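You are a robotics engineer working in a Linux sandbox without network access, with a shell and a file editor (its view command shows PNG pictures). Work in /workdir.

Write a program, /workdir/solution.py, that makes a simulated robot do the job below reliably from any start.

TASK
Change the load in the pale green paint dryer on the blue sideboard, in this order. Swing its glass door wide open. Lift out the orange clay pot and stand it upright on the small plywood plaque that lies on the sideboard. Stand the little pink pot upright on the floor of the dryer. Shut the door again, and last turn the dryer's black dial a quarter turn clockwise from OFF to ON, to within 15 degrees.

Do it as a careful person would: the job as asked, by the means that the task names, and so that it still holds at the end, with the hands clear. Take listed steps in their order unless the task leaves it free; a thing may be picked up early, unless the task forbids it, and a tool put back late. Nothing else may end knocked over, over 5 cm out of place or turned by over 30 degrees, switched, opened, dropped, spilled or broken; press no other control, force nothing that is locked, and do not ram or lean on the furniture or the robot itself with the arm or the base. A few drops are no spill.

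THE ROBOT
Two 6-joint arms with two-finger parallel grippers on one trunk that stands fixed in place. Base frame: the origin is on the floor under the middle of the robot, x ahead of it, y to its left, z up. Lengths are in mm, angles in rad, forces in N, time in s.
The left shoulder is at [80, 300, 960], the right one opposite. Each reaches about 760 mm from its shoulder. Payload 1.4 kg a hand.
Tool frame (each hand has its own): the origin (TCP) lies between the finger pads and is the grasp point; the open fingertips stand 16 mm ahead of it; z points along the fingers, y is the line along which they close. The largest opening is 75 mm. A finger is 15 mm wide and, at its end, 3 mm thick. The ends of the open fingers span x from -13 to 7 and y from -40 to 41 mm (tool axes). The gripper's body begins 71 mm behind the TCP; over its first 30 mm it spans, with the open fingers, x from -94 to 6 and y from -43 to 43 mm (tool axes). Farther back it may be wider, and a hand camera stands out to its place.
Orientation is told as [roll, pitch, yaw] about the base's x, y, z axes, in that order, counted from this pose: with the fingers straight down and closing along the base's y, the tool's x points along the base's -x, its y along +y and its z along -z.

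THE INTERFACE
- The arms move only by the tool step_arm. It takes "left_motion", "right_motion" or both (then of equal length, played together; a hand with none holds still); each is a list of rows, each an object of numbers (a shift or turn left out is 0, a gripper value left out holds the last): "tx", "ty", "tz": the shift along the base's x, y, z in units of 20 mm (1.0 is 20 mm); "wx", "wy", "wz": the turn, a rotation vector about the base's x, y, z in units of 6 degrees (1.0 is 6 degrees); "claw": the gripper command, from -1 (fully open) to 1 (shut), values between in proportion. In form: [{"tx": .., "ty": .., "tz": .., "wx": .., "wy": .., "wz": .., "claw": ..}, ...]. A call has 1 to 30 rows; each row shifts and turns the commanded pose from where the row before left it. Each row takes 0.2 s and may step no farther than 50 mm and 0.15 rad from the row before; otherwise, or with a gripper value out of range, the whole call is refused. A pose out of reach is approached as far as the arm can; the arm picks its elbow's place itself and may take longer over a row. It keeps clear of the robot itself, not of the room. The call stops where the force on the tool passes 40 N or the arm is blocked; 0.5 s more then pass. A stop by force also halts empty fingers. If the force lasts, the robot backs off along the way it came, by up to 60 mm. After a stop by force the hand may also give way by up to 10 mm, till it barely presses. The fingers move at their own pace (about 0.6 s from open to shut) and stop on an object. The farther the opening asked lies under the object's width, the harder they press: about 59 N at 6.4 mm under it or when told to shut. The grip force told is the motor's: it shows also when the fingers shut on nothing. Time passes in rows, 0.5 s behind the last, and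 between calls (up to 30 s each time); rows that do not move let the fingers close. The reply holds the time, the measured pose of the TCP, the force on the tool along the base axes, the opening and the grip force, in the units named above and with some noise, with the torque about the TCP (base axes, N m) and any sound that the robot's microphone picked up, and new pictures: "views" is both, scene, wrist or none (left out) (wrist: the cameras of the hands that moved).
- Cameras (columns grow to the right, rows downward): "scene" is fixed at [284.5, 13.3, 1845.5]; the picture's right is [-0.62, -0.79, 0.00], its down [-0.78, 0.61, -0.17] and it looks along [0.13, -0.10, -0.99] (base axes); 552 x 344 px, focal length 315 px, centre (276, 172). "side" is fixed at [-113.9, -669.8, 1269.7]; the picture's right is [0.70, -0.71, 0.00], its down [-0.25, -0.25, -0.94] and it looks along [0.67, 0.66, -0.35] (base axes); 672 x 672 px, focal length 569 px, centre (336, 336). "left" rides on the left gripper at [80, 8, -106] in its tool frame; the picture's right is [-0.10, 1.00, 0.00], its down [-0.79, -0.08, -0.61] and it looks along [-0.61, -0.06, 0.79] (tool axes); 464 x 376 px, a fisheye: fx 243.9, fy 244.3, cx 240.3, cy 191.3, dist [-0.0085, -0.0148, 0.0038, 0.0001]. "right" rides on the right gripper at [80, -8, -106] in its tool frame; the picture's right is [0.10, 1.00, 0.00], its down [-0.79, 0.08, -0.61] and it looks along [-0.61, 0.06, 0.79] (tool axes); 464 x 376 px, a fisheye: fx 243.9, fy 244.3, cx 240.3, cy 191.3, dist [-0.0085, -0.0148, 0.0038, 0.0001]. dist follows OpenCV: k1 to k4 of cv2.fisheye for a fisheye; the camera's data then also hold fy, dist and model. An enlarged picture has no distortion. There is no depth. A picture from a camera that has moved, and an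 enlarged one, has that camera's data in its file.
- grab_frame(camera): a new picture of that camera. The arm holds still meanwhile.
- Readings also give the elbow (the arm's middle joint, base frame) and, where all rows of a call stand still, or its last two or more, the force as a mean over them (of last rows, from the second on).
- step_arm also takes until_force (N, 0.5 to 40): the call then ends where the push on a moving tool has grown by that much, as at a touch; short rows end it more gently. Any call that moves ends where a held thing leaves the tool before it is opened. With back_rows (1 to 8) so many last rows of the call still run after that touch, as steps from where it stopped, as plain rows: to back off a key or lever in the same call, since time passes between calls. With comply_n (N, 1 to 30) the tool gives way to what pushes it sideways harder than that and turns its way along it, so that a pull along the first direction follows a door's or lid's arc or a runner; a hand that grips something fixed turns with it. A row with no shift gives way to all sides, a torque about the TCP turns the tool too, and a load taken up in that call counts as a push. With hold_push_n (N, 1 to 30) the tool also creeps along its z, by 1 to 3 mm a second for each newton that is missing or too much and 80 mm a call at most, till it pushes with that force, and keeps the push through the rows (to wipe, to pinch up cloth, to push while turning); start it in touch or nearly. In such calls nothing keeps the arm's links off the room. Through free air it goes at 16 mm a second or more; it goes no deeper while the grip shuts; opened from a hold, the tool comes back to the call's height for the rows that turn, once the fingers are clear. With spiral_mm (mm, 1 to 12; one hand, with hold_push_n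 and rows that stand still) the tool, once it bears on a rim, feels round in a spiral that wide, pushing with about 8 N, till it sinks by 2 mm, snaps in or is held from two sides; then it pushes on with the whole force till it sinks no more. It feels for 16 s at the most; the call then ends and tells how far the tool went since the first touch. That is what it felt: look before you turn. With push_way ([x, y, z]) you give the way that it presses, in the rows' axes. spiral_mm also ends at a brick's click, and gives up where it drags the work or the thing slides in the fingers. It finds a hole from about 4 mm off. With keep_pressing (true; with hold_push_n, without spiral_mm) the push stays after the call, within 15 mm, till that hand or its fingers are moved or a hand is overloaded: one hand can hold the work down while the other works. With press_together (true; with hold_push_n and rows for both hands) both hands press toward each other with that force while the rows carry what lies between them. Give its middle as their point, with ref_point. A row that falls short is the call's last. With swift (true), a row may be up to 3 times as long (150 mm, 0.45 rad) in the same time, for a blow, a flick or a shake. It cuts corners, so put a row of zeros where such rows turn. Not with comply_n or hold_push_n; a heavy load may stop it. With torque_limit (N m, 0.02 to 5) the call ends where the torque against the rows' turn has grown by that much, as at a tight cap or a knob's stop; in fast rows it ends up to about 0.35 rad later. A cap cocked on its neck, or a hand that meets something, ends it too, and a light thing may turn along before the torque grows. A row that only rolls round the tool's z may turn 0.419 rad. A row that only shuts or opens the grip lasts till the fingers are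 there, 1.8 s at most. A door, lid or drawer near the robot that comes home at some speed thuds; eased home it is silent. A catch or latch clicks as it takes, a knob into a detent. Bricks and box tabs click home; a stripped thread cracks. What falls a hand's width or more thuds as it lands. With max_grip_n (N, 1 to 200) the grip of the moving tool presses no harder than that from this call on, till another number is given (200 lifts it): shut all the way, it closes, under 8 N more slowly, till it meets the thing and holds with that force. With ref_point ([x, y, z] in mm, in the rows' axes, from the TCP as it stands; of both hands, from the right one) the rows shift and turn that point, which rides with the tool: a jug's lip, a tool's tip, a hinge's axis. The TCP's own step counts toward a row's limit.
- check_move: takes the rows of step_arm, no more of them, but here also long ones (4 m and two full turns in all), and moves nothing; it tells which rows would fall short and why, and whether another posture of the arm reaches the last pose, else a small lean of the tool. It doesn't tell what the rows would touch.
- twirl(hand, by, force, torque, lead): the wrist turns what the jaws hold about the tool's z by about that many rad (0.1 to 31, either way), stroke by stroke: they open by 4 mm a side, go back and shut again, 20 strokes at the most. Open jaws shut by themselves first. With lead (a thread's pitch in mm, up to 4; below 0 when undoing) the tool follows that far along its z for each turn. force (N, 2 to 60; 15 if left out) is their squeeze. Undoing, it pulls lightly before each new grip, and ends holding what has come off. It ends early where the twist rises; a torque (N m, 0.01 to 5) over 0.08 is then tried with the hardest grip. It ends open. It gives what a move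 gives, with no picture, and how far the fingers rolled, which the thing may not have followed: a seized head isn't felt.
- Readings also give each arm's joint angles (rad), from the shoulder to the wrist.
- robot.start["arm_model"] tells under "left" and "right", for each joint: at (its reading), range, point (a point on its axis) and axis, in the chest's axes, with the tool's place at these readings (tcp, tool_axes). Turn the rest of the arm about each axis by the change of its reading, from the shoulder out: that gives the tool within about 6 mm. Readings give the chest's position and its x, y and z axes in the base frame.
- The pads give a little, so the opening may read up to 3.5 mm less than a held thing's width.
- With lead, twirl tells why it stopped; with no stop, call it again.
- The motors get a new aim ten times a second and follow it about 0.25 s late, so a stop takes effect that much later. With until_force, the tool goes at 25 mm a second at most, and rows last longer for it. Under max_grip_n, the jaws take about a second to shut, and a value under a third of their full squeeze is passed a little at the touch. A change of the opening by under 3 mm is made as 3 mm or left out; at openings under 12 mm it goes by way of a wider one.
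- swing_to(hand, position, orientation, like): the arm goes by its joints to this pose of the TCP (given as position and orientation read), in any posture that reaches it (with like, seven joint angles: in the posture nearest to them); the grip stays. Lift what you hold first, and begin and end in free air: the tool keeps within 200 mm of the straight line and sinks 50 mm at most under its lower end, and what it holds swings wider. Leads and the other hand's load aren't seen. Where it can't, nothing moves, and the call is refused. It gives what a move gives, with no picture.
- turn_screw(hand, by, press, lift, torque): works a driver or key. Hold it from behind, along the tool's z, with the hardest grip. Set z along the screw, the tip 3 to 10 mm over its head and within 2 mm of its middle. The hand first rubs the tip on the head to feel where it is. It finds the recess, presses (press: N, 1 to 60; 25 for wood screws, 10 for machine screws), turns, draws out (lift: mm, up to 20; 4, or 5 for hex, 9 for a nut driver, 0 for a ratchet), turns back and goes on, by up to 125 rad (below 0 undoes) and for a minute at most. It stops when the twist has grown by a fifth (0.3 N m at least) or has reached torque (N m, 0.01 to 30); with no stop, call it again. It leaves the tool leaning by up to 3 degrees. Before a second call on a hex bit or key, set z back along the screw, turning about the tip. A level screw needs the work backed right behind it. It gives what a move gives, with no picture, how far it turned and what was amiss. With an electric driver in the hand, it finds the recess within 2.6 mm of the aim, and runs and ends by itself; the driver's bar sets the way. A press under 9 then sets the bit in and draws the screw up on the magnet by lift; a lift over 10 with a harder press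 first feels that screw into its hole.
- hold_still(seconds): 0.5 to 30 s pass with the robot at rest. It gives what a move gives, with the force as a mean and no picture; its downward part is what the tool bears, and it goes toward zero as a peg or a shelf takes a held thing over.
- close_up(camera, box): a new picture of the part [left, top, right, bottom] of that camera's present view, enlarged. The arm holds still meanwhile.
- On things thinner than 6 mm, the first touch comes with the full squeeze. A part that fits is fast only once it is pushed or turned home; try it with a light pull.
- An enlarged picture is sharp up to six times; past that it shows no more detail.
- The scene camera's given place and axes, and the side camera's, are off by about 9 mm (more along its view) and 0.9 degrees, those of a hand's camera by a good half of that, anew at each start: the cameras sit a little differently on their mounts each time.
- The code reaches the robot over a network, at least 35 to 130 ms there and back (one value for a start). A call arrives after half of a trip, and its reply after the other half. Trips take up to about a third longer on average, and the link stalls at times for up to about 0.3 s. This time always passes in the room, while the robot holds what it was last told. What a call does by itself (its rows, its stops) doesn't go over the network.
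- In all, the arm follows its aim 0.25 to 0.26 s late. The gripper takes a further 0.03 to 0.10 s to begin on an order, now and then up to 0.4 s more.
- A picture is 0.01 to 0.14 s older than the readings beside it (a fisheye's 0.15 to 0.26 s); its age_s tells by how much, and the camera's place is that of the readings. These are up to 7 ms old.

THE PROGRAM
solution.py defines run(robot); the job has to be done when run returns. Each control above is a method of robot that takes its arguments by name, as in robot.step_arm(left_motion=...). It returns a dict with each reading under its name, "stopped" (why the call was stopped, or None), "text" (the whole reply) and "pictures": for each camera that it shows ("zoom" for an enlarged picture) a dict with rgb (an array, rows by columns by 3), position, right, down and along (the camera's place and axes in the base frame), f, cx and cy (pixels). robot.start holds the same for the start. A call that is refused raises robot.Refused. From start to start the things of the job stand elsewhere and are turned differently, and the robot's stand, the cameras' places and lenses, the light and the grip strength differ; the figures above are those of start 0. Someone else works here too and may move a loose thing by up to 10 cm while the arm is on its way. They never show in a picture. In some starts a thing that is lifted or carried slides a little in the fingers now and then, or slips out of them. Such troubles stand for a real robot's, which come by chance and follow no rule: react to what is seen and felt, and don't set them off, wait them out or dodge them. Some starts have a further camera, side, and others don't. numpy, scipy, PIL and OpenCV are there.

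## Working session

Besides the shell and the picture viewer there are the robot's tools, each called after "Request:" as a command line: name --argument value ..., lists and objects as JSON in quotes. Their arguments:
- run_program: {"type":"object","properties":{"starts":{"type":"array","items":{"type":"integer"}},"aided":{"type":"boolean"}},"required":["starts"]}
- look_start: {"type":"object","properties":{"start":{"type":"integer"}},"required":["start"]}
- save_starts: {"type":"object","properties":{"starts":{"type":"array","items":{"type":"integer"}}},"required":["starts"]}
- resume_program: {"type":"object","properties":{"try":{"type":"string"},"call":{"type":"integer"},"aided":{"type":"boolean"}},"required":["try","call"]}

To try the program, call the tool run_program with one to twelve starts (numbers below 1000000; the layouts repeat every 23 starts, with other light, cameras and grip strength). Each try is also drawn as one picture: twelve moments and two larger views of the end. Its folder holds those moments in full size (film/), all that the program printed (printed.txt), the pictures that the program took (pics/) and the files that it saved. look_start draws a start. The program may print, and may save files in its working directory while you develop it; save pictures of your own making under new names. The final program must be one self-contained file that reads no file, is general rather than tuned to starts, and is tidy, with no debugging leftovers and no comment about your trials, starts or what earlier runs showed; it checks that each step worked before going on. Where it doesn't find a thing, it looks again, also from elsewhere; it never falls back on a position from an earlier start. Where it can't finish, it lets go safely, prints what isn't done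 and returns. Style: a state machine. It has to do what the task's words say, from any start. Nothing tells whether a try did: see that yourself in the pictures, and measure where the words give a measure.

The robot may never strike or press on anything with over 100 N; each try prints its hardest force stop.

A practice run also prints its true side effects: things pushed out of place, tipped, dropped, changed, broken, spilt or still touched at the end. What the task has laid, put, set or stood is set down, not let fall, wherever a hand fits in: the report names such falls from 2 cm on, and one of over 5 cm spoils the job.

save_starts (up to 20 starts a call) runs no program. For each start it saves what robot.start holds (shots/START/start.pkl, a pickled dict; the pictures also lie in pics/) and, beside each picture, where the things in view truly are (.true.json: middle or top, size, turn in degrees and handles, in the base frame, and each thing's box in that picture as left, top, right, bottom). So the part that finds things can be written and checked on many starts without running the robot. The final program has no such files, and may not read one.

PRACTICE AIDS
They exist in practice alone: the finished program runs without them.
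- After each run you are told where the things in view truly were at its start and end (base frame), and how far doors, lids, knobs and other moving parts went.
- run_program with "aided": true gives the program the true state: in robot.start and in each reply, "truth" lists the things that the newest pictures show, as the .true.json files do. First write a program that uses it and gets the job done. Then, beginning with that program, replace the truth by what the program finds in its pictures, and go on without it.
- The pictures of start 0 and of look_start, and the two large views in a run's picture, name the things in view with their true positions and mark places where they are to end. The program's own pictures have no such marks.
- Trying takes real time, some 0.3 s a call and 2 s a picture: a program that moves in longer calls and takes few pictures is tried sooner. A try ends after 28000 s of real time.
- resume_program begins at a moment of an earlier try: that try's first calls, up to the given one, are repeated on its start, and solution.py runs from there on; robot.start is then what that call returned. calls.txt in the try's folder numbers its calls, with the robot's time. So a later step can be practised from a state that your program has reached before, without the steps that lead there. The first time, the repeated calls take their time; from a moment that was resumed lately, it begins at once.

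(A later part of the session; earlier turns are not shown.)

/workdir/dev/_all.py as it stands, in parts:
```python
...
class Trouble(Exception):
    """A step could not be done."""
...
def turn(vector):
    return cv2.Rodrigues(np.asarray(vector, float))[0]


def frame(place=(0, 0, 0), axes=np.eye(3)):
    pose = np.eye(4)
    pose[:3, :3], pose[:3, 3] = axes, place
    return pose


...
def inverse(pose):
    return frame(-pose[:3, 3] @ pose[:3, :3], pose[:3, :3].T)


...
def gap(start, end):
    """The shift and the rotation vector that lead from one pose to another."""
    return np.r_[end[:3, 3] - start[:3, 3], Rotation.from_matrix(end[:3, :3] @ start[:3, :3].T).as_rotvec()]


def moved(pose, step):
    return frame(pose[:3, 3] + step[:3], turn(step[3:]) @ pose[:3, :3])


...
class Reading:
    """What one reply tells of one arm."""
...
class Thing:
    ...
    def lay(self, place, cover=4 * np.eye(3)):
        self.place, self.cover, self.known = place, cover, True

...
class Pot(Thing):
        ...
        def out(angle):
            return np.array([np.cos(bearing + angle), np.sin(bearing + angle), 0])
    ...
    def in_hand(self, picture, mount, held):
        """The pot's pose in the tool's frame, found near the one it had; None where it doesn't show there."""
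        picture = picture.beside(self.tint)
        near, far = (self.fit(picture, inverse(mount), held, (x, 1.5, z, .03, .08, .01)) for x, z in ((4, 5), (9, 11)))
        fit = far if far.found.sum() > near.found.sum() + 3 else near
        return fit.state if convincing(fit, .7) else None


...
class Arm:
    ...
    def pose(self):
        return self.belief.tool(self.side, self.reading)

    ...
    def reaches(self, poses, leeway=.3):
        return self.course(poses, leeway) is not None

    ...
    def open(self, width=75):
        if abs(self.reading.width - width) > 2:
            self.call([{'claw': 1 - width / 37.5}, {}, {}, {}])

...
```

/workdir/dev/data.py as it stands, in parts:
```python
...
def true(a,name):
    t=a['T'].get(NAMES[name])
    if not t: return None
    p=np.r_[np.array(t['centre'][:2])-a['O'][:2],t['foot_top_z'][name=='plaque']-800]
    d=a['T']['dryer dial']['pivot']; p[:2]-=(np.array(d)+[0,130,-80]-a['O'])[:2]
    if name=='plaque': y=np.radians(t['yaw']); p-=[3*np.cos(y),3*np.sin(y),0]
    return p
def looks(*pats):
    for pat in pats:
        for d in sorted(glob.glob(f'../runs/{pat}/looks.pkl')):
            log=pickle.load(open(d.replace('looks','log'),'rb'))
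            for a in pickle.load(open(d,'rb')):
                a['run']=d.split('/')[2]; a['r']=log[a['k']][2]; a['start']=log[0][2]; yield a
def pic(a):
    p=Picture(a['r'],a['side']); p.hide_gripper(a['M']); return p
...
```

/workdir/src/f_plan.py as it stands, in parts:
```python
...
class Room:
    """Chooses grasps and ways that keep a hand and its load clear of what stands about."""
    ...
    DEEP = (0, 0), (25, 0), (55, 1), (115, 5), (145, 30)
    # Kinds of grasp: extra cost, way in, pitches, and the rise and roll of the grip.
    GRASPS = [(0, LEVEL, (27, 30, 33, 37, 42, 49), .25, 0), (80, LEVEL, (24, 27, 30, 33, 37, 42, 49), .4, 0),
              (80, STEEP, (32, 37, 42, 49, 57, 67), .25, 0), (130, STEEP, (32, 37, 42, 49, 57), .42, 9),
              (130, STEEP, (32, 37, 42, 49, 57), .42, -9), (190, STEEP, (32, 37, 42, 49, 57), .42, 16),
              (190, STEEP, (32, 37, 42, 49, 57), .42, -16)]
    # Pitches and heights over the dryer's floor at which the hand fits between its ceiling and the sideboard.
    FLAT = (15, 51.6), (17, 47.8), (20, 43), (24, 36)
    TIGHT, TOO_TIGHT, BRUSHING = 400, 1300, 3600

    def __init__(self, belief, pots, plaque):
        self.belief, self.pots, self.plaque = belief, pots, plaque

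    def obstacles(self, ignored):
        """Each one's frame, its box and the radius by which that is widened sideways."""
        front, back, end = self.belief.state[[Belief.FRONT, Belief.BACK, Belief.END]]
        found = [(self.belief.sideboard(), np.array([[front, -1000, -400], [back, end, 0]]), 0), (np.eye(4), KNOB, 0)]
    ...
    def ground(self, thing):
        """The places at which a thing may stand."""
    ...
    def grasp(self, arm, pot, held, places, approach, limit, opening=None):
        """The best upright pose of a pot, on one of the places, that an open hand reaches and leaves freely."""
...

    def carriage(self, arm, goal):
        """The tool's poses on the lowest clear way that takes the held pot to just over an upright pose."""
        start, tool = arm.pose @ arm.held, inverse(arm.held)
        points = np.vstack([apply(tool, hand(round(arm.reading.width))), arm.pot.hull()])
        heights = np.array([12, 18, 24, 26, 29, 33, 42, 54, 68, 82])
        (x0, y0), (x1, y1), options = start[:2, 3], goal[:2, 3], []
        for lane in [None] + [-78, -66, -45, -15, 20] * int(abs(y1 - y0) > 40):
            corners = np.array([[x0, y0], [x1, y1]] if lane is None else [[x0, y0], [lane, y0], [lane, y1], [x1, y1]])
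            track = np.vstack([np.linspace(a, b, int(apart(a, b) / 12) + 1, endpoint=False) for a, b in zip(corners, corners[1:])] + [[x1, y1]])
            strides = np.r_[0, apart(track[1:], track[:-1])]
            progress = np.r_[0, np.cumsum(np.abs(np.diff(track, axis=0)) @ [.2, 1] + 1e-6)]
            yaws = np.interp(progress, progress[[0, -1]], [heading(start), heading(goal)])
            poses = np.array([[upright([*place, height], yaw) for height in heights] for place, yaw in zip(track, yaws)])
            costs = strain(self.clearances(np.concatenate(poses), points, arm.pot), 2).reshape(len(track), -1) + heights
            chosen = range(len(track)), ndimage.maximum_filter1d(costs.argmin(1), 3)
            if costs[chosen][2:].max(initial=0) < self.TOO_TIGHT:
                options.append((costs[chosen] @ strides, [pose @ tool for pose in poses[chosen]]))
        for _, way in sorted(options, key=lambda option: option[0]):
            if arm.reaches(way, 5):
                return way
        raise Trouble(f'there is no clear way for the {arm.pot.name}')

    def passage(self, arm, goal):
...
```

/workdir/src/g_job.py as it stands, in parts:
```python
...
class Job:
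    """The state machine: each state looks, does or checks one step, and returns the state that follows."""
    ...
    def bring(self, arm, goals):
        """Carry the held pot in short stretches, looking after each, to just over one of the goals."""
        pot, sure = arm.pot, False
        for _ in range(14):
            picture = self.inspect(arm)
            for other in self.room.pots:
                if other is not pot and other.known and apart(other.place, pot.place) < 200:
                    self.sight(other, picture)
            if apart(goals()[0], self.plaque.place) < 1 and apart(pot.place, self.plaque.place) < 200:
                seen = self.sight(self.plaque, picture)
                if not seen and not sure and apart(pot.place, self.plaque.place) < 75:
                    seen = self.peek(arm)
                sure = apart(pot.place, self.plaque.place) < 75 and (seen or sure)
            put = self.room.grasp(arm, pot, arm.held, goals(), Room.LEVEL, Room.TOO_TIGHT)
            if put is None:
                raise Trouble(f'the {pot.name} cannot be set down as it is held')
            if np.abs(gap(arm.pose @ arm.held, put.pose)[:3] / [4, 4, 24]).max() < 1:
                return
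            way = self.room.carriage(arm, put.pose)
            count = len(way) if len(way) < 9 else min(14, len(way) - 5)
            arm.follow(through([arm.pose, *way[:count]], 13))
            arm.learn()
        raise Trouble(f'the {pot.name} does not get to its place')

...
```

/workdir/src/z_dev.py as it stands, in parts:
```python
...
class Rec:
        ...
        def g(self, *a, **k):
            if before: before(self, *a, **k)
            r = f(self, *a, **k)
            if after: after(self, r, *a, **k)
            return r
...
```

Request:
run_program --starts '[37,38,39,40,41,42,43,44,45,46,47,48]' --aided true

```text
start 37: the program ran to its end; ended at 392 s after 174 calls; force stops 0; side effects: none; picture: runs/023_start37/film.png
truly, at the start (base frame, mm): dryer door middle [632.0, 54.0, 906.0], turned to 0.0 degrees (shut 0.0, open 110.0); spare clay pot middle [690.0, 50.0, 848.0], turned 90.0 degrees; spare plaque middle [576.0, -400.0, 803.0], turned -117.0 degrees; painted mini pot middle [573.0, -289.0, 820.0], turned 103.0 degrees; dryer dial middle [631.0, -80.0, 880.0], turned to 0.0 degrees (shut 0.0, open 90.0)
truly, at the end (base frame, mm): dryer door middle [632.0, 53.0, 906.0], turned to 0.0 degrees (shut 0.0, open 110.0); spare clay pot middle [576.0, -397.0, 834.0], turned 31.0 degrees; spare plaque middle [576.0, -400.0, 803.0], turned -117.0 degrees; painted mini pot middle [677.0, 56.0, 840.0], turned 146.0 degrees; paint dryer top [710.0, 55.0, 820.0], turned 90.0 degrees; dryer dial middle [631.0, -80.0, 880.0], turned to 90.0 degrees (shut 0.0, open 90.0)
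truly, parts that move: dryer door turns from 0 (shut) to 110 (open) degrees: 0 at the start, 0 to 106 on the way, 0 at the end; dryer dial turns from 0 (shut) to 90 (open) degrees: 0 at the start, 0 to 90 on the way, 90 at the end; lamp start key slides from 0 (shut) to 3 (open) mm: -0 at the start, -0 to -0 on the way, -0 at the end; lamp tray slides from 0 (shut) to 115 (open) mm: 0 at the start, 0 to 0 on the way, 0 at the end; dryer fan turns from 0 (shut) to 360 (open) degrees: 0 at the start, 0 to 35776.8 on the way, 35776.8 at the end; left sideboard door turns from 0 (shut) to 108 (open) degrees: 0 at the start, 0 to 0 on the way, 0 at the end; top sideboard drawer slides from 0 (shut) to 348 (open) mm: 0 at the start, 0 to 0 on the way, 0 at the end; kitchen scale tare button slides from 0 (shut) to 2 (open) mm: -0 at the start, -0 to -0 on the way, -0 at the end
[24 59s] take left orange pot [52.7 -0.4 19.5] 301/y-2/p27/h28/r0/a4/s0
[45 94s] take right orange pot [-52.2 -19.7  -0.1] 11/y28/p37/h29/r0/a4/s0
[68 153s] take right pink pot [ -65.  -338.5   -0.4] 191/y1/p30/h24/r0/a4/s0
[71 166s] MOVED pink pot [ -67. -339.    0.] [   0. -287.    0.] hand [-141.  -338.6   83.1]
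[71 166s] take right pink pot [   2.1 -286.6    0.3] 181/y6/p30/h24/r0/a4/s0
Trouble: there is no clear way for the pink pot
[95 215s] take left pink pot [-50.2 -17.4  -0.2] 170/y-22/p30/h24/r0/a4/s0
Trouble: the pink pot cannot be set down as it is held
[122 268s] take left pink pot [-58.9 -19.8   0. ] 166/y-28/p30/h24/r0/a4/s0
The job is done.
calls 175 time 392.2

start 38: the program ran to its end; ended at 251 s after 105 calls; force stops 0; side effects: none; picture: runs/023_start38/film.png
truly, at the start (base frame, mm): dryer door middle [582.0, 104.0, 906.0], turned to 0.0 degrees (shut 0.0, open 110.0); spare clay pot middle [640.0, 100.0, 848.0], turned 90.0 degrees; spare plaque middle [557.0, -249.0, 803.0], turned 13.0 degrees; painted mini pot middle [512.0, -110.0, 820.0], turned 34.0 degrees; paint dryer top [660.0, 105.0, 820.0], turned 90.0 degrees; dryer dial middle [581.0, -30.0, 880.0], turned to 0.0 degrees (shut 0.0, open 90.0); paint dryer middle [675.0, 74.0, 902.0], turned -90.0 degrees
truly, at the end (base frame, mm): dryer door middle [582.0, 104.0, 906.0], turned to 0.0 degrees (shut 0.0, open 110.0); spare clay pot middle [550.0, -250.0, 834.0], turned 85.0 degrees; spare plaque middle [557.0, -249.0, 803.0], turned 13.0 degrees; painted mini pot middle [626.0, 106.0, 840.0], turned 76.0 degrees; paint dryer top [660.0, 105.0, 820.0], turned 90.0 degrees; dryer dial middle [581.0, -30.0, 880.0], turned to 90.0 degrees (shut 0.0, open 90.0); lamp start key middle [680.0, -380.0, 902.0], slid to -0.0 (shut 0.0, open 3.0); lamp tray middle [677.0, -330.0, 821.0], slid to 0.0 (shut 0.0, open 115.0); UV resin lamp middle [710.0, -330.0, 850.0], turned -90.0 degrees
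truly, parts that move: dryer door turns from 0 (shut) to 110 (open) degrees: 0 at the start, 0 to 105.2 on the way, 0 at the end; dryer dial turns from 0 (shut) to 90 (open) degrees: 0 at the start, 0 to 90 on the way, 90 at the end; dryer fan turns from 0 (shut) to 360 (open) degrees: 0 at the start, 0 to 35536.8 on the way, 35536.8 at the end; lamp start key slides from 0 (shut) to 3 (open) mm: -0 at the start, -0 to -0 on the way, -0 at the end; lamp tray slides from 0 (shut) to 115 (open) mm: 0 at the start, 0 to 0 on the way, 0 at the end; left sideboard door turns from 0 (shut) to 108 (open) degrees: 0 at the start, 0 to 0 on the way, 0 at the end; top sideboard drawer slides from 0 (shut) to 348 (open) mm: 0 at the start, 0 to 0 on the way, 0 at the end; kitchen scale tare button slides from 0 (shut) to 2 (open) mm: -0 at the start, -0 to -0 on the way, -0 at the end
[24 58s] take right orange pot [52.6 -0.1 19.5] 364/y10/p27/h28/r0/a4/s0
[50 115s] take left pink pot [ -75.5 -208.9   -0.5] 172/y-42/p30/h24/r0/a4/s0
The job is done.
calls 106 time 250.5

start 39: the program ran to its end; ended at 291 s after 122 calls; force stops 0; side effects: none; picture: runs/023_start39/film.png
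truly, at the start (base frame, mm): dryer door middle [632.0, 54.0, 906.0], turned to 0.0 degrees (shut 0.0, open 110.0); spare clay pot middle [690.0, 50.0, 848.0], turned 90.0 degrees; spare plaque middle [602.0, -412.0, 803.0], turned -19.0 degrees; painted mini pot middle [583.0, -117.0, 820.0], turned -103.0 degrees; paint dryer top [710.0, 55.0, 820.0], turned 90.0 degrees; dryer dial middle [631.0, -80.0, 880.0], turned to 0.0 degrees (shut 0.0, open 90.0)
truly, at the end (base frame, mm): dryer door middle [632.0, 54.0, 906.0], turned to 0.0 degrees (shut 0.0, open 110.0); spare clay pot middle [598.0, -411.0, 834.0], turned 31.0 degrees; spare plaque middle [602.0, -412.0, 803.0], turned -19.0 degrees; painted mini pot middle [679.0, 54.0, 840.0], turned -96.0 degrees; paint dryer top [710.0, 55.0, 820.0], turned 90.0 degrees; dryer dial middle [631.0, -80.0, 880.0], turned to 90.0 degrees (shut 0.0, open 90.0)
truly, parts that move: dryer door turns from 0 (shut) to 110 (open) degrees: 0 at the start, 0 to 104.8 on the way, 0 at the end; dryer dial turns from 0 (shut) to 90 (open) degrees: 0 at the start, 0 to 90 on the way, 90 at the end; lamp start key slides from 0 (shut) to 3 (open) mm: -0 at the start, -0 to -0 on the way, -0 at the end; lamp tray slides from 0 (shut) to 115 (open) mm: 0 at the start, 0 to 0 on the way, 0 at the end; dryer fan turns from 0 (shut) to 360 (open) degrees: 0 at the start, 0 to 35506.8 on the way, 35506.8 at the end; left sideboard door turns from 0 (shut) to 108 (open) degrees: 0 at the start, 0 to 0 on the way, 0 at the end; top sideboard drawer slides from 0 (shut) to 348 (open) mm: 0 at the start, 0 to 0 on the way, 0 at the end; dial turns from 0 (shut) to 355 (open) degrees: 0 at the start, 0 to 0 on the way, 0 at the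 end
[24 59s] take left orange pot [52.2 -0.4 19.3] 315/y-2/p27/h28/r0/a4/s0
[42 91s] take right orange pot [-54.1 -19.8   0.2] 12/y28/p37/h29/r0/a4/s0
[67 153s] take left pink pot [ -55.7 -166.1   -1. ] 198/y-9/p30/h24/r0/a4/s0
The job is done.
calls 123 time 290.6

start 40: the program ran to its end; ended at 299 s after 130 calls; force stops 0; side effects: none; picture: runs/023_start40/film.png
truly, at the start (base frame, mm): dryer door middle [632.0, 4.0, 906.0], turned to 0.0 degrees (shut 0.0, open 110.0); spare clay pot middle [690.0, 0.0, 848.0], turned 90.0 degrees; spare plaque middle [598.0, -441.0, 803.0], turned 41.0 degrees; painted mini pot middle [626.0, -272.0, 820.0], turned 17.0 degrees; dryer dial middle [631.0, -130.0, 880.0], turned to 0.0 degrees (shut 0.0, open 90.0)
truly, at the end (base frame, mm): dryer door middle [630.0, 1.0, 906.0], turned to 0.0 degrees (shut 0.0, open 110.0); spare clay pot middle [598.0, -443.0, 834.0], turned 66.0 degrees; spare plaque middle [599.0, -441.0, 803.0], turned 41.0 degrees; painted mini pot middle [674.0, 23.0, 840.0], turned 70.0 degrees; paint dryer top [707.0, 4.0, 820.0], turned 91.0 degrees; dryer dial middle [631.0, -132.0, 880.0], turned to 90.0 degrees (shut 0.0, open 90.0)
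truly, parts that move: dryer door turns from 0 (shut) to 110 (open) degrees: 0 at the start, 0 to 107.8 on the way, 0 at the end; dryer dial turns from 0 (shut) to 90 (open) degrees: 0 at the start, 0 to 90 on the way, 90 at the end; lamp start key slides from 0 (shut) to 3 (open) mm: -0 at the start, -0 to -0 on the way, -0 at the end; lamp tray slides from 0 (shut) to 115 (open) mm: 0 at the start, 0 to 0 on the way, 0 at the end; dryer fan turns from 0 (shut) to 360 (open) degrees: 0 at the start, -0.3 to 34966.7 on the way, 34966.7 at the end; left sideboard door turns from 0 (shut) to 108 (open) degrees: 0 at the start, 0 to 0 on the way, 0 at the end; top sideboard drawer slides from 0 (shut) to 348 (open) mm: 0 at the start, 0 to 0 on the way, 0 at the end; kitchen scale tare button slides from 0 (shut) to 2 (open) mm: -0 at the start, -0 to -0 on the way, -0 at the end
[25 60s] take right orange pot [51.5 -0.3 18.9] 384/y9/p27/h28/r0/a4/s0
[53 119s] take right pink pot [ -15.2 -270.1    0.4] 166/y2/p30/h24/r0/a4/s0
[66 148s] SLID pink pot [-2.3  0.5 10.3 -0.  -7.  -0. ] err [6.2 4.4 6.1]
Trouble: the pink pot cannot be set down as it is held
[67 149s] SLID pink pot [-0.7  0.  -0.2 -0.  -2.5 -0. ] err [6.1 4.1 6.7]
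[75 164s] take left pink pot [-53.8 -18.5  -0.1] 171/y-32/p30/h24/r0/a4/s0
The job is done.
calls 131 time 298.9

start 41: the program ran to its end; ended at 276 s after 122 calls; force stops 0; side effects: none; picture: runs/023_start41/film.png
truly, at the start (base frame, mm): dryer door middle [632.0, 54.0, 906.0], turned to 0.0 degrees (shut 0.0, open 110.0); spare clay pot middle [690.0, 50.0, 848.0], turned 90.0 degrees; spare plaque middle [601.0, -326.0, 803.0], turned 167.0 degrees; painted mini pot middle [634.0, -231.0, 820.0], turned 123.0 degrees; paint dryer top [710.0, 55.0, 820.0], turned 90.0 degrees; dryer dial middle [631.0, -80.0, 880.0], turned to 0.0 degrees (shut 0.0, open 90.0)
truly, at the end (base frame, mm): dryer door middle [632.0, 53.0, 906.0], turned to 0.0 degrees (shut 0.0, open 110.0); spare clay pot middle [603.0, -327.0, 834.0], turned 34.0 degrees; spare plaque middle [601.0, -326.0, 803.0], turned 167.0 degrees; painted mini pot middle [680.0, 39.0, 840.0], turned 150.0 degrees; dryer dial middle [631.0, -80.0, 880.0], turned to 90.0 degrees (shut 0.0, open 90.0)
truly, parts that move: dryer door turns from 0 (shut) to 110 (open) degrees: 0 at the start, 0 to 104.6 on the way, 0 at the end; dryer dial turns from 0 (shut) to 90 (open) degrees: 0 at the start, 0 to 90 on the way, 90 at the end; lamp start key slides from 0 (shut) to 3 (open) mm: -0 at the start, -0 to -0 on the way, -0 at the end; lamp tray slides from 0 (shut) to 115 (open) mm: 0 at the start, 0 to 0 on the way, 0 at the end; dryer fan turns from 0 (shut) to 360 (open) degrees: 0 at the start, 0 to 34757 on the way, 34757 at the end; left sideboard door turns from 0 (shut) to 108 (open) degrees: 0 at the start, 0 to 0 on the way, 0 at the end; top sideboard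 drawer slides from 0 (shut) to 348 (open) mm: 0 at the start, 0 to 0 on the way, 0 at the end; kitchen scale tare button slides from 0 (shut) to 2 (open) mm: -0 at the start, -0 to -0 on the way, -0 at the end
[24 57s] take left orange pot [51.8 -0.2 19.1] 333/y-2/p27/h28/r0/a4/s0
[43 89s] take right orange pot [-57.5 -15.2  -0.3] 12/y33/p37/h29/r0/a4/s0
[68 146s] take right pink pot [  -6.3 -281.5   -0.5] 241/y-13/p30/h24/r0/a4/s0
The job is done.
calls 123 time 275.6

start 42: the program ran to its end; ended at 256 s after 108 calls; force stops 0; side effects: none; picture: runs/023_start42/film.png
truly, at the start (base frame, mm): dryer door middle [632.0, 4.0, 906.0], turned to 0.0 degrees (shut 0.0, open 110.0); spare clay pot middle [690.0, 0.0, 848.0], turned 90.0 degrees; spare plaque middle [563.0, -497.0, 803.0], turned -96.0 degrees; painted mini pot middle [656.0, -275.0, 820.0], turned -153.0 degrees; paint dryer top [710.0, 5.0, 820.0], turned 90.0 degrees; dryer dial middle [631.0, -130.0, 880.0], turned to 0.0 degrees (shut 0.0, open 90.0)
truly, at the end (base frame, mm): dryer door middle [632.0, 4.0, 906.0], turned to 0.0 degrees (shut 0.0, open 110.0); spare clay pot middle [565.0, -494.0, 834.0], turned 68.0 degrees; spare plaque middle [564.0, -497.0, 803.0], turned -96.0 degrees; painted mini pot middle [679.0, 5.0, 840.0], turned -139.0 degrees; paint dryer top [710.0, 5.0, 820.0], turned 90.0 degrees; dryer dial middle [631.0, -130.0, 880.0], turned to 90.0 degrees (shut 0.0, open 90.0)
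truly, parts that move: dryer door turns from 0 (shut) to 110 (open) degrees: 0 at the start, 0 to 104.4 on the way, 0 at the end; dryer dial turns from 0 (shut) to 90 (open) degrees: 0 at the start, 0 to 90 on the way, 90 at the end; lamp start key slides from 0 (shut) to 3 (open) mm: -0 at the start, -0 to -0 on the way, -0 at the end; lamp tray slides from 0 (shut) to 115 (open) mm: 0 at the start, 0 to 0 on the way, 0 at the end; dryer fan turns from 0 (shut) to 360 (open) degrees: 0 at the start, 0 to 34877 on the way, 34877 at the end; left sideboard door turns from 0 (shut) to 108 (open) degrees: 0 at the start, 0 to 0 on the way, 0 at the end; top sideboard drawer slides from 0 (shut) to 348 (open) mm: 0 at the start, 0 to 0 on the way, 0 at the end; kitchen scale tare button slides from 0 (shut) to 2 (open) mm: -0 at the start, -0 to -0 on the way, -0 at the end
[24 58s] take right orange pot [51.5 -0.2 19.7] 269/y0/p27/h28/r0/a4/s0
[43 100s] SLID orange pot [-2.2  1.1  3.5 -0.  -1.8 -0. ] err [ 4.  -0.3  2.4]
[45 104s] SLID orange pot [ 2.2 -1.4 -3.4  0.   1.1  0. ] err [-3.2 -1.   4.2]
[55 120s] take right pink pot [  15.6 -276.4    0.2] 194/y2/p33/h25/r0/a4/s-0
The job is done.
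calls 109 time 255.6

start 43: the program ran to its end; ended at 240 s after 102 calls; force stops 0; side effects: none; picture: runs/023_start43/film.png
truly, at the start (base frame, mm): dryer door middle [632.0, 104.0, 906.0], turned to 0.0 degrees (shut 0.0, open 110.0); spare clay pot middle [690.0, 100.0, 848.0], turned 90.0 degrees; spare plaque middle [586.0, -194.0, 803.0], turned 101.0 degrees; painted mini pot middle [568.0, -30.0, 820.0], turned -12.0 degrees; paint dryer top [710.0, 105.0, 820.0], turned 90.0 degrees; dryer dial middle [631.0, -30.0, 880.0], turned to 0.0 degrees (shut 0.0, open 90.0); lamp tray middle [727.0, -330.0, 821.0], slid to 0.0 (shut 0.0, open 115.0); lamp start key middle [730.0, -380.0, 902.0], slid to -0.0 (shut 0.0, open 3.0); UV resin lamp middle [760.0, -330.0, 850.0], turned -90.0 degrees; kitchen scale tare button middle [584.0, -675.0, 819.0], slid to -0.0 (shut 0.0, open 2.0); top sideboard drawer middle [698.0, -450.0, 628.0], slid to 0.0 (shut 0.0, open 348.0); kitchen scale middle [670.0, -620.0, 809.0], turned -90.0 degrees
truly, at the end (base frame, mm): dryer door middle [632.0, 103.0, 906.0], turned to 0.0 degrees (shut 0.0, open 110.0); spare clay pot middle [584.0, -193.0, 834.0], turned 44.0 degrees; spare plaque middle [586.0, -194.0, 803.0], turned 101.0 degrees; painted mini pot middle [684.0, 107.0, 840.0], turned 14.0 degrees; dryer dial middle [631.0, -30.0, 880.0], turned to 90.0 degrees (shut 0.0, open 90.0)
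truly, parts that move: dryer door turns from 0 (shut) to 110 (open) degrees: 0 at the start, 0 to 105.3 on the way, 0 at the end; dryer dial turns from 0 (shut) to 90 (open) degrees: 0 at the start, 0 to 90 on the way, 90 at the end; lamp tray slides from 0 (shut) to 115 (open) mm: 0 at the start, 0 to 0 on the way, 0 at the end; lamp start key slides from 0 (shut) to 3 (open) mm: -0 at the start, -0 to -0 on the way, -0 at the end; kitchen scale tare button slides from 0 (shut) to 2 (open) mm: -0 at the start, -0 to -0 on the way, -0 at the end; top sideboard drawer slides from 0 (shut) to 348 (open) mm: 0 at the start, 0 to 0 on the way, 0 at the end; dryer fan turns from 0 (shut) to 360 (open) degrees: 0 at the start, 0 to 41115.7 on the way, 41115.7 at the end; left sideboard door turns from 0 (shut) to 108 (open) degrees: 0 at the start, 0 to 0 on the way, 0 at the end
[24 59s] take left orange pot [51.2 -0.4 19.7] 269/y1/p27/h28/r0/a4/s0
[50 107s] take left pink pot [ -71.3 -129.9   -0.7] 177/y-29/p30/h24/r0/a4/s0
[61 138s] SLID pink pot [-0.9 -0.6  2.5 -0.  -0.9 -0. ] err [ 7.3 -0.6  1.9]
[63 142s] SLID pink pot [ 1.1  0.5 -4.  -0.  -0.3 -0. ] err [2.4 0.3 1.5]
[96 224s] # ["right hand out of reach, approached as far as the arm can: row 1 (row 1: the arm can't take that pose from this posture; short by 0.0 mm and 0.052 rad)"]
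The job is done.
calls 103 time 240.4

start 44: the program ran to its end; ended at 299 s after 129 calls; force stops 0; side effects: none; picture: runs/023_start44/film.png
truly, at the start (base frame, mm): dryer door middle [632.0, 54.0, 906.0], turned to 0.0 degrees (shut 0.0, open 110.0); spare clay pot middle [690.0, 50.0, 848.0], turned 90.0 degrees; spare plaque middle [605.0, -452.0, 803.0], turned -39.0 degrees; painted mini pot middle [562.0, -118.0, 820.0], turned -20.0 degrees; paint dryer top [710.0, 55.0, 820.0], turned 90.0 degrees; dryer dial middle [631.0, -80.0, 880.0], turned to 0.0 degrees (shut 0.0, open 90.0)
truly, at the end (base frame, mm): dryer door middle [632.0, 54.0, 906.0], turned to 0.0 degrees (shut 0.0, open 110.0); spare clay pot middle [602.0, -449.0, 834.0], turned 28.0 degrees; spare plaque middle [605.0, -452.0, 803.0], turned -38.0 degrees; painted mini pot middle [679.0, 54.0, 840.0], turned 13.0 degrees; paint dryer top [710.0, 55.0, 820.0], turned 90.0 degrees; dryer dial middle [631.0, -80.0, 880.0], turned to 90.0 degrees (shut 0.0, open 90.0)
truly, parts that move: dryer door turns from 0 (shut) to 110 (open) degrees: 0 at the start, 0 to 104.5 on the way, 0 at the end; dryer dial turns from 0 (shut) to 90 (open) degrees: 0 at the start, 0 to 90 on the way, 90 at the end; lamp start key slides from 0 (shut) to 3 (open) mm: -0 at the start, -0 to -0 on the way, -0 at the end; lamp tray slides from 0 (shut) to 115 (open) mm: 0 at the start, 0 to 0 on the way, 0 at the end; dryer fan turns from 0 (shut) to 360 (open) degrees: 0 at the start, 0 to 35027 on the way, 35027 at the end; left sideboard door turns from 0 (shut) to 108 (open) degrees: 0 at the start, 0 to 0 on the way, 0 at the end; top sideboard drawer slides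 from 0 (shut) to 348 (open) mm: 0 at the start, 0 to 0 on the way, 0 at the end; kitchen scale tare button slides from 0 (shut) to 2 (open) mm: -0 at the start, -0 to -0 on the way, -0 at the end
[24 58s] take left orange pot [51.9 -0.5 19.5] 291/y-2/p27/h28/r0/a4/s0
[40 84s] SLID orange pot [11.  -1.7  3.3  0.   5.3 -0. ] err [0.1 0.8 1.6]
[50 99s] take right orange pot [-54.2 -17.8  -0.1] 11/y27/p37/h29/r0/a4/s0
[64 139s] SLID orange pot [11.3  0.3  6.3 -0.  -5.7 -0. ] err [-1.  -1.   2.5]
[66 145s] SLID orange pot [ 0.7 -0.5  1.3  0.   2.2  0. ] err [-2.  -0.4  5.7]
[74 161s] take left pink pot [ -78.4 -169.2   -0. ] 167/y-35/p30/h24/r0/a4/s0
The job is done.
calls 130 time 298.5

start 45: the program ran to its end; ended at 310 s after 133 calls; force stops 0; side effects: none; picture: runs/023_start45/film.png
truly, at the start (base frame, mm): dryer door middle [632.0, 4.0, 906.0], turned to 0.0 degrees (shut 0.0, open 110.0); spare clay pot middle [690.0, 0.0, 848.0], turned 90.0 degrees; spare plaque middle [579.0, -425.0, 803.0], turned 43.0 degrees; painted mini pot middle [684.0, -268.0, 820.0], turned 77.0 degrees; dryer dial middle [631.0, -130.0, 880.0], turned to 0.0 degrees (shut 0.0, open 90.0)
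truly, at the end (base frame, mm): dryer door middle [632.0, 3.0, 906.0], turned to 0.0 degrees (shut 0.0, open 110.0); spare clay pot middle [575.0, -425.0, 834.0], turned 66.0 degrees; spare plaque middle [579.0, -425.0, 803.0], turned 43.0 degrees; painted mini pot middle [681.0, 25.0, 840.0], turned 123.0 degrees; paint dryer top [710.0, 5.0, 820.0], turned 90.0 degrees; dryer dial middle [631.0, -130.0, 880.0], turned to 90.0 degrees (shut 0.0, open 90.0)
truly, parts that move: dryer door turns from 0 (shut) to 110 (open) degrees: 0 at the start, 0 to 105.7 on the way, 0 at the end; dryer dial turns from 0 (shut) to 90 (open) degrees: 0 at the start, 0 to 90 on the way, 90 at the end; lamp start key slides from 0 (shut) to 3 (open) mm: -0 at the start, -0 to -0 on the way, -0 at the end; lamp tray slides from 0 (shut) to 115 (open) mm: 0 at the start, 0 to 0 on the way, 0 at the end; dryer fan turns from 0 (shut) to 360 (open) degrees: 0 at the start, 0 to 35746.8 on the way, 35746.8 at the end; left sideboard door turns from 0 (shut) to 108 (open) degrees: 0 at the start, 0 to 0 on the way, 0 at the end; top sideboard drawer slides from 0 (shut) to 348 (open) mm: 0 at the start, 0 to 0 on the way, 0 at the end; kitchen scale tare button slides from 0 (shut) to 2 (open) mm: -0 at the start, -0 to -0 on the way, -0 at the end
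[24 59s] take right orange pot [50.9 -0.2 19.3] 342/y10/p27/h28/r0/a4/s0
[55 122s] take right pink pot [  44.5 -268.4    0.4] 66/y3/p42/h26/r0/a4/s0
[78 173s] take left pink pot [-53.7 -20.4  -0.1] 171/y-31/p30/h24/r0/a4/s0
The job is done.
calls 134 time 309.8

start 46: the program ran to its end; ended at 257 s after 110 calls; force stops 0; side effects: none; picture: runs/023_start46/film.png
truly, at the start (base frame, mm): dryer door middle [632.0, 4.0, 906.0], turned to 0.0 degrees (shut 0.0, open 110.0); spare clay pot middle [690.0, 0.0, 848.0], turned 90.0 degrees; spare plaque middle [584.0, -412.0, 803.0], turned -54.0 degrees; painted mini pot middle [608.0, -244.0, 820.0], turned 17.0 degrees; paint dryer top [710.0, 5.0, 820.0], turned 90.0 degrees; dryer dial middle [631.0, -130.0, 880.0], turned to 0.0 degrees (shut 0.0, open 90.0)
truly, at the end (base frame, mm): dryer door middle [632.0, 4.0, 906.0], turned to 0.0 degrees (shut 0.0, open 110.0); spare clay pot middle [581.0, -411.0, 834.0], turned 77.0 degrees; spare plaque middle [584.0, -412.0, 803.0], turned -54.0 degrees; painted mini pot middle [679.0, -12.0, 840.0], turned 12.0 degrees; paint dryer top [710.0, 5.0, 820.0], turned 90.0 degrees; dryer dial middle [631.0, -130.0, 880.0], turned to 89.9 degrees (shut 0.0, open 90.0)
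truly, parts that move: dryer door turns from 0 (shut) to 110 (open) degrees: 0 at the start, 0 to 103.5 on the way, 0 at the end; dryer dial turns from 0 (shut) to 90 (open) degrees: 0 at the start, 0 to 90 on the way, 89.9 at the end; lamp start key slides from 0 (shut) to 3 (open) mm: -0 at the start, -0 to -0 on the way, -0 at the end; lamp tray slides from 0 (shut) to 115 (open) mm: 0 at the start, 0 to 0 on the way, 0 at the end; dryer fan turns from 0 (shut) to 360 (open) degrees: 0 at the start, 0 to 36706.5 on the way, 36706.5 at the end; left sideboard door turns from 0 (shut) to 108 (open) degrees: 0 at the start, 0 to 0 on the way, 0 at the end; top sideboard drawer slides from 0 (shut) to 348 (open) mm: 0 at the start, 0 to 0 on the way, 0 at the end; kitchen scale tare button slides from 0 (shut) to 2 (open) mm: -0 at the start, -0 to -0 on the way, -0 at the end
[26 62s] take right orange pot [52.5 -0.4 18.7] 374/y0/p27/h28/r0/a4/s0
Trouble: the orange pot does not stand where it left the hand
[54 123s] take right pink pot [ -30.2 -243.3    0.3] 165/y6/p30/h24/r0/a4/s0
The job is done.
calls 111 time 256.6

start 47: the program ran to its end; ended at 289 s after 123 calls; force stops 0; side effects: none; picture: runs/023_start47/film.png
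truly, at the start (base frame, mm): dryer door middle [582.0, 104.0, 906.0], turned to 0.0 degrees (shut 0.0, open 110.0); spare clay pot middle [640.0, 100.0, 848.0], turned 90.0 degrees; spare plaque middle [549.0, -364.0, 803.0], turned 60.0 degrees; painted mini pot middle [583.0, -175.0, 820.0], turned -158.0 degrees; dryer dial middle [581.0, -30.0, 880.0], turned to 0.0 degrees (shut 0.0, open 90.0)
truly, at the end (base frame, mm): dryer door middle [582.0, 103.0, 906.0], turned to 0.0 degrees (shut 0.0, open 110.0); spare clay pot middle [544.0, -366.0, 834.0], turned 33.0 degrees; spare plaque middle [549.0, -364.0, 803.0], turned 60.0 degrees; painted mini pot middle [631.0, 91.0, 840.0], turned -162.0 degrees; paint dryer top [660.0, 105.0, 820.0], turned 90.0 degrees; dryer dial middle [581.0, -30.0, 880.0], turned to 90.0 degrees (shut 0.0, open 90.0); lamp start key middle [680.0, -380.0, 902.0], slid to -0.0 (shut 0.0, open 3.0); lamp tray middle [677.0, -330.0, 821.0], slid to 0.0 (shut 0.0, open 115.0)
truly, parts that move: dryer door turns from 0 (shut) to 110 (open) degrees: 0 at the start, 0 to 105 on the way, 0 at the end; dryer dial turns from 0 (shut) to 90 (open) degrees: 0 at the start, 0 to 90 on the way, 90 at the end; lamp start key slides from 0 (shut) to 3 (open) mm: -0 at the start, -0 to -0 on the way, -0 at the end; lamp tray slides from 0 (shut) to 115 (open) mm: 0 at the start, 0 to 0 on the way, 0 at the end; dryer fan turns from 0 (shut) to 360 (open) degrees: 0 at the start, 0 to 35926.7 on the way, 35926.7 at the end; left sideboard door turns from 0 (shut) to 108 (open) degrees: 0 at the start, 0 to 0 on the way, 0 at the end; top sideboard drawer slides from 0 (shut) to 348 (open) mm: 0 at the start, 0 to 0 on the way, 0 at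 the end; dial turns from 0 (shut) to 355 (open) degrees: 0 at the start, 0 to 0 on the way, 0 at the end
[25 60s] take left orange pot [50.5  0.  20.3] 227/y-4/p27/h28/r0/a4/s0
[44 92s] take right orange pot [-53.8 -21.5   0.4] 12/y34/p37/h29/r0/a4/s0
[66 149s] take right pink pot [  -7.6 -276.5   -0. ] 189/y13/p30/h24/r0/a4/s0
The job is done.
calls 124 time 289.1

start 48: the program ran to its end; ended at 331 s after 147 calls; force stops 0; side effects: none; picture: runs/023_start48/film.png
truly, at the start (base frame, mm): dryer door middle [632.0, 104.0, 906.0], turned to 0.0 degrees (shut 0.0, open 110.0); spare clay pot middle [690.0, 100.0, 848.0], turned 90.0 degrees; spare plaque middle [592.0, -402.0, 803.0], turned 117.0 degrees; painted mini pot middle [715.0, -142.0, 820.0], turned -127.0 degrees; dryer dial middle [631.0, -30.0, 880.0], turned to 0.0 degrees (shut 0.0, open 90.0); lamp tray middle [727.0, -330.0, 821.0], slid to 0.0 (shut 0.0, open 115.0); lamp start key middle [730.0, -380.0, 902.0], slid to -0.0 (shut 0.0, open 3.0); UV resin lamp middle [760.0, -330.0, 850.0], turned -90.0 degrees; kitchen scale tare button middle [584.0, -675.0, 819.0], slid to -0.0 (shut 0.0, open 2.0); top sideboard drawer middle [698.0, -450.0, 628.0], slid to 0.0 (shut 0.0, open 348.0); kitchen scale middle [670.0, -620.0, 809.0], turned -90.0 degrees
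truly, at the end (base frame, mm): dryer door middle [632.0, 103.0, 906.0], turned to 0.0 degrees (shut 0.0, open 110.0); spare clay pot middle [592.0, -402.0, 834.0], turned 19.0 degrees; spare plaque middle [592.0, -402.0, 803.0], turned 117.0 degrees; painted mini pot middle [679.0, 103.0, 840.0], turned -95.0 degrees; dryer dial middle [631.0, -30.0, 880.0], turned to 90.0 degrees (shut 0.0, open 90.0)
truly, parts that move: dryer door turns from 0 (shut) to 110 (open) degrees: 0 at the start, 0 to 105.1 on the way, 0 at the end; dryer dial turns from 0 (shut) to 90 (open) degrees: 0 at the start, 0 to 90 on the way, 90 at the end; lamp tray slides from 0 (shut) to 115 (open) mm: 0 at the start, 0 to 0 on the way, 0 at the end; lamp start key slides from 0 (shut) to 3 (open) mm: -0 at the start, -0 to -0 on the way, -0 at the end; kitchen scale tare button slides from 0 (shut) to 2 (open) mm: -0 at the start, -0 to -0 on the way, -0 at the end; top sideboard drawer slides from 0 (shut) to 348 (open) mm: 0 at the start, 0 to 0 on the way, 0 at the end; dryer fan turns from 0 (shut) to 360 (open) degrees: 0 at the start, 0 to 35087 on the way, 35087 at the end; left sideboard door turns from 0 (shut) to 108 (open) degrees: 0 at the start, 0 to 0 on the way, 0 at the end
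[25 59s] take left orange pot [51.7 -0.4 19.4] 301/y2/p27/h28/r0/a4/s0
[42 89s] take right orange pot [-56.2 -19.    0.2] 12/y32/p37/h29/r0/a4/s0
[67 150s] take right pink pot [  75.1 -240.7   -0.2] 119/y23/p37/h25/r0/a4/s0
[90 197s] take left pink pot [-54.1 -19.7  -0. ] 166/y-24/p30/h24/r0/a4/s0
The job is done.
calls 148 time 331.4
```

```bash
cd /workdir/runs; f() { grep -v "miss \|sight plaque None" $1/notes.txt | awk -F'[][ ]' -v a=$2 -v b=$3 '$2>=a && $2<=b' | cut -c1-160; }; echo 37; f 023_start37 78 88; f 023_start37 101 118; echo 43; f 023_start43 88 104; echo 46; f 023_start46 45 54
```

```text
37
[80 186s] close 45.0
[82 188s] look right 123 161 [   0.9 -286.2   25.5] w 45.0 F [ 1.9 -0.7 -3.4] door 105.4 105.3
[82 188s]    held [20.7  0.6 11.1] at [  -0.  -285.9    1.9] lean [0.2 0.2] true [  -2. -286.    1.] 1
[82 188s]    sight orange pot None true [ -64. -447.    6.] err None
[84 193s] look right 174 229 [ -65.8 -202.    37.7] w 45.0 F [-3.6 -1.8  2. ] door 105.4 105.3
[84 193s]    held [20.3  0.9 12.3] at [ -65.6 -201.2   14. ] lean [0.7 0.2] true [ -69. -203.   13.] 1
[86 198s] look right 127 174 [-67.6 -64.6  36.5] w 45.0 F [-3.8 -2.9  1.6] door 105.0 105.3
[86 198s]    held [19.8  0.9 12.4] at [-66.9 -63.6  13.1] lean [-0.7 -0.2] true [-69. -65.  11.] 1
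[88 203s] look right 140 193 [-15.3 -12.9  52.5] w 45.0 F [-4.7 -3.2 -0.1] door 105.0 105.3
[88 203s]    held [22.2  0.6  9.4] at [-18.5 -12.8  28.6] lean [-1.  -0.4] true [-17. -13.  29.] 1
[88 203s] TROUBLE there is no clear way for the pink pot
[88 203s] == recover
[102 235s] look left 201 237 [-90.4   1.2  36.8] w 62.8 F [-0.9 -0.2  1.1] door 104.7 105.3
[102 235s]    sight pink pot [-50.1 -17.9   0.1] true [-50. -18.   0.] err [-0.1  0.1  0.1]
[107 244s] close 45.4
[109 246s] look left 141 170 [-49.2 -17.7  27. ] w 45.4 F [ 0.4  0.1 -2.6] door 104.7 105.3
[109 246s]    held [19.  -0.  11.1] at [-49.2 -17.8   5. ] lean [ 0.6 -0.3] true [-50. -18.   4.] 0
[111 249s] look left 149 181 [ -8.6 -14.5  57.4] w 45.4 F [-1.4  1.5  1.9] door 104.6 105.3
[111 249s]    held [18.5 -0.3 11.1] at [ -7.9 -14.8  35.9] lean [-0.  -0.2] true [-10. -14.  35.] 1
[113 252s] look left 133 164 [46.   6.5 52.6] w 45.4 F [-4.6  2.5  0.2] door 104.6 105.3
[113 252s]    held [19.1 -0.1 11.2] at [46.3  6.5 30.5] lean [ 2.9 -0.3] true [44.  7. 31.] 1
[113 252s] TROUBLE the pink pot cannot be set down as it is held
[113 252s] == recover
[114 253s] look left 129 163 [46.   6.7 52.6] w 45.4 F [-4.7  2.2  0.9] door 104.6 105.3
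[114 253s]    held [17.9 -0.1 12.5] at [48.1  6.7 30.9] lean [ 4.3 -0.4] true [44.  7. 31.] 1
[116 256s] look left 152 191 [-0.1 -0.8 55. ] w 45.4 F [ 5.  -1.8 -1.9] door 104.7 105.3
[116 256s]    held [18.4  0.2 11.8] at [ 2.7 -1.3 33.3] lean [0.  0.1] true [-2.  0. 31.] 5
[118 260s] look left 190 244 [-58.6 -20.1  32.9] w 45.4 F [ 5.5 -1.7 -3.6] door 104.7 105.3
[118 260s]    held [19.1 -0.2 11.4] at [-56.9 -21.3  10.8] lean [-2.7  1.5] true [-61. -19.   9.] 4
[118 260s] let_go [-56.9 -21.3  10.8] [ 5.5 -1.7 -3.6]
43
[90 209s] look right 191 207 [ -87.8 -131.7   79.4] w 29.9 F [-2.3 -2.3  2.1] door -0.0 0.0
[90 209s] dial 1 0.0
[92 212s] look right 164 180 [ -56.4 -127.    79.8] w 29.9 F [-3.3 -2.2  0.5] door -0.1 0.0
[94 217s] close 8.8
[95 222s] # ['heard: click']
[96 224s] # ["right hand out of reach, approached as far as the arm can: row 1 (row 1: the arm can't take that pose from this posture; short by 0.0 mm and 0.052
[99 233s] == switch_on
[100 234s] look right 169 189 [ -80.5 -134.9   77. ] w 30.1 F [-3.6 -2.6  1.8] door -0.1 0.0
[100 234s] dial 89 90.0
[100 234s] == withdraw
46
[46 109s] look right 107 132 [ -70.4 -360.1   64.7] w 63.7 F [ 0.2 -0.4 -3.2] door 103.5 103.3
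[46 109s]    held [25.4  0.2 10.8] at [ -72.9 -359.7   37.2] lean [-0.9  0.4] true [ -73. -360.   36.] 1
[46 109s]    sight plaque [ -59.7 -409.6    7.2] true [ -57.8 -409.6    6. ] err [-1.9  0.   1.2]
[48 112s] look right 88 114 [ -56.8 -411.1   47.9] w 63.7 F [-4.9  0.6  1. ] door 103.5 103.3
[48 112s]    held [27.   1.2  9.2] at [ -61.5 -408.8   19.8] lean [ 2.3 -0.8] true [ -59. -410.   18.] 2
[48 112s]    sight pink pot [ -30.2 -243.3    0.3] true [ -32. -244.    0.] err [1.8 0.7 0.3]
[48 112s]    sight plaque [ -57.7 -411.3    6.8] true [ -57.8 -409.6    6. ] err [ 0.1 -1.7  0.8]
[48 112s] let_go [ -61.5 -408.8   19.8] [-4.9  0.6  1. ]
[52 120s] look right 158 171 [-128.9 -396.6   96.8] w 74.6 F [ 3.  -0.2 -1.7] door 103.5 103.3
[52 120s]    sight orange pot None true [ -59. -411.    6.] err None
[52 120s] TROUBLE the orange pot does not stand where it left the hand
[52 120s] == recover
[52 120s] == unload
[54 123s] look right 178 213 [-154.4 -392.   129.1] w 74.6 F [-3.2  1.2 -0.1] door 103.5 103.3
[54 123s]    sight orange pot [ -61.3 -410.9    5.8] true [ -59. -411.    6.] err [-2.3  0.1 -0.2]
[54 123s] == load
[54 123s] take right pink pot [ -30.2 -243.3    0.3] 165/y6/p30/h24/r0/a4/s0
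```

```bash
cd /workdir; python - <<'E'
def sub(f,a,b):
    s=open(f).read(); assert s.count(a)==1,(f,a,s.count(a)); open(f,'w').write(s.replace(a,b))
sub('src/f_plan.py','''    def carriage(self, arm, goal):
        """The tool's poses on the lowest clear way that takes the held pot to just over an upright pose."""
        start, tool = arm.pose @ arm.held, inverse(arm.held)
''','''    def delivery(self, arm, places):
        """How to set the held pot on one of the places, and the way there; where room is short, it may lean or hover a little."""
        options = []
        for extra, lean, hover in self.CONCESSIONS:
            limit = min([self.TOO_TIGHT] + [put.cost - extra for put, _ in options])
            held = arm.held @ frame(-hover * Z, turn(Y * np.radians(lean)))
            put = limit > 0 and self.grasp(arm, arm.pot, held, places, self.LEVEL, limit)
            way = put and self.carriage(arm, held, put.pose)
            if way:
                options.append((put._replace(cost=put.cost + extra), way))
        if not options:
            raise Trouble(f'the {arm.pot.name} cannot be set down as it is held')
        return options[-1]

    def carriage(self, arm, held, goal):
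        """The tool's poses on the lowest clear way that takes the held pot to just over an upright pose, or None."""
        start, tool = arm.pose @ held, inverse(held)
''')
sub('src/f_plan.py','''        for _, way in sorted(options, key=lambda option: option[0]):
            if arm.reaches(way, 5):
                return way
        raise Trouble(f'there is no clear way for the {arm.pot.name}')
''','''        return next((way for _, way in sorted(options, key=lambda option: option[0]) if arm.reaches(way, 5)), None)
''')
sub('src/f_plan.py','''    TIGHT, TOO_TIGHT''','''    # Ways of setting a pot down: extra cost, degrees of lean and mm over the ground.
    CONCESSIONS = (0, 0, 0), (200, 3, 0), (200, -3, 0), (250, 0, 4), (400, 3, 4), (400, -3, 4), (500, 7, 2), (500, -7, 2)
    TIGHT, TOO_TIGHT''')
sub('src/g_job.py','''            put = self.room.grasp(arm, pot, arm.held, goals(), Room.LEVEL, Room.TOO_TIGHT)
            if put is None:
                raise Trouble(f'the {pot.name} cannot be set down as it is held')
            if np.abs(gap(arm.pose @ arm.held, put.pose)[:3] / [4, 4, 24]).max() < 1:
                return
            way = self.room.carriage(arm, put.pose)
''','''            put, way = self.room.delivery(arm, goals())
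            if np.abs(gap(arm.pose @ put.held, put.pose)[:3] / [4, 4, 24]).max() < 1:
                arm.held = put.held
                return
''')
E
cd dev; cat > t34.py <<'E'
# replay delivery at logged in-hand looks
from data import *
import re
for run,k,goal in (('023_start37',88,'in'),('023_start37',113,'in'),('023_start37',114,'in'),('023_start37',111,'in'),('023_start40',66,'in'),('023_start40',67,'in'),('022_start34',45,'pl')):
    a=next(a for a in looks(run) if a['k']==k)
    class R: start=a['start']; Refused=KeyError
    j=Job(R); j.belief.state=a['state']; arm=j.arms[a['side']]; arm.reading=Reading(a['r'],a['side'])
    for th in (j.clay,j.pink,j.plaque): th.lay(true(a,th.name))
    arm.pot=j.pink if goal=='in' else j.clay; p=pic(a); h=arm.pot.in_hand(p,a['M'],a['held']); arm.held=a['held'] if h is None else moved(a['held'],gap(a['held'],h)*[1,1,1,0,1,0])
    places=j.INSIDE if goal=='in' else [j.plaque.place]; t=time.time(); out=[]
    for extra,lean,hover in Room.CONCESSIONS:
        held=arm.held@frame(-hover*Z,turn(Y*np.radians(lean))); g=j.room.grasp(arm,arm.pot,held,places,Room.LEVEL,1300)
        out.append('-' if not g else f"{g.cost:.0f}{'' if j.room.carriage(arm,held,g.pose) else 'X'}")
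    t=time.time(); 
    try: put,way=j.room.delivery(arm,places); r=put.pose[:3,3],round(put.cost)
    except Trouble as e: r=e
    print(run,k,inverse(arm.held)[:3,3],'p%.0f'%np.degrees(np.arcsin(-arm.held[2,2])),out,r,'%.1fs'%(time.time()-t))
E
python t34.py
```

```text
023_start37 88 [ 3.6 -0.5 23.9] p32 ['396X', '265', '-', '1230X', '124', '-', '-', '-'] (array([ 39., -12.,  20.]), 465) 0.9s
023_start37 113 [-1.5  0.1 22.1] p26 ['-', '-', '262', '635', '-', '102', '-', '269'] (array([46.,  5., 20.]), 462) 0.8s
023_start37 114 [-3.7  0.1 21.5] p25 ['-', '-', '873', '-', '-', '207', '-', '124'] (array([46.,  5., 20.]), 607) 1.1s
023_start37 111 [-0.7  0.3 21.6] p29 ['415', '-', '190', '125', '1202', '131', '-', '892X'] (array([46.,  5., 20.]), 375) 0.6s
023_start40 66 [-4.5 -0.7 28.5] p38 ['-', '435', '-', '-', '-', '-', '73', '-'] (array([39.,  5., 20.]), 573) 1.4s
023_start40 67 [-3.5 -0.7 28. ] p40 ['-', '-', '-', '-', '-', '-', '230', '-'] (array([ 39., -12.,  20.]), 730) 1.3s
022_start34 45 [ 2.5  1.3 23.5] p28 ['-', '35', '-', '-', '7', '-', '11', '-'] (array([ -60.1, -332.2,    6. ]), 235) 0.1s
```

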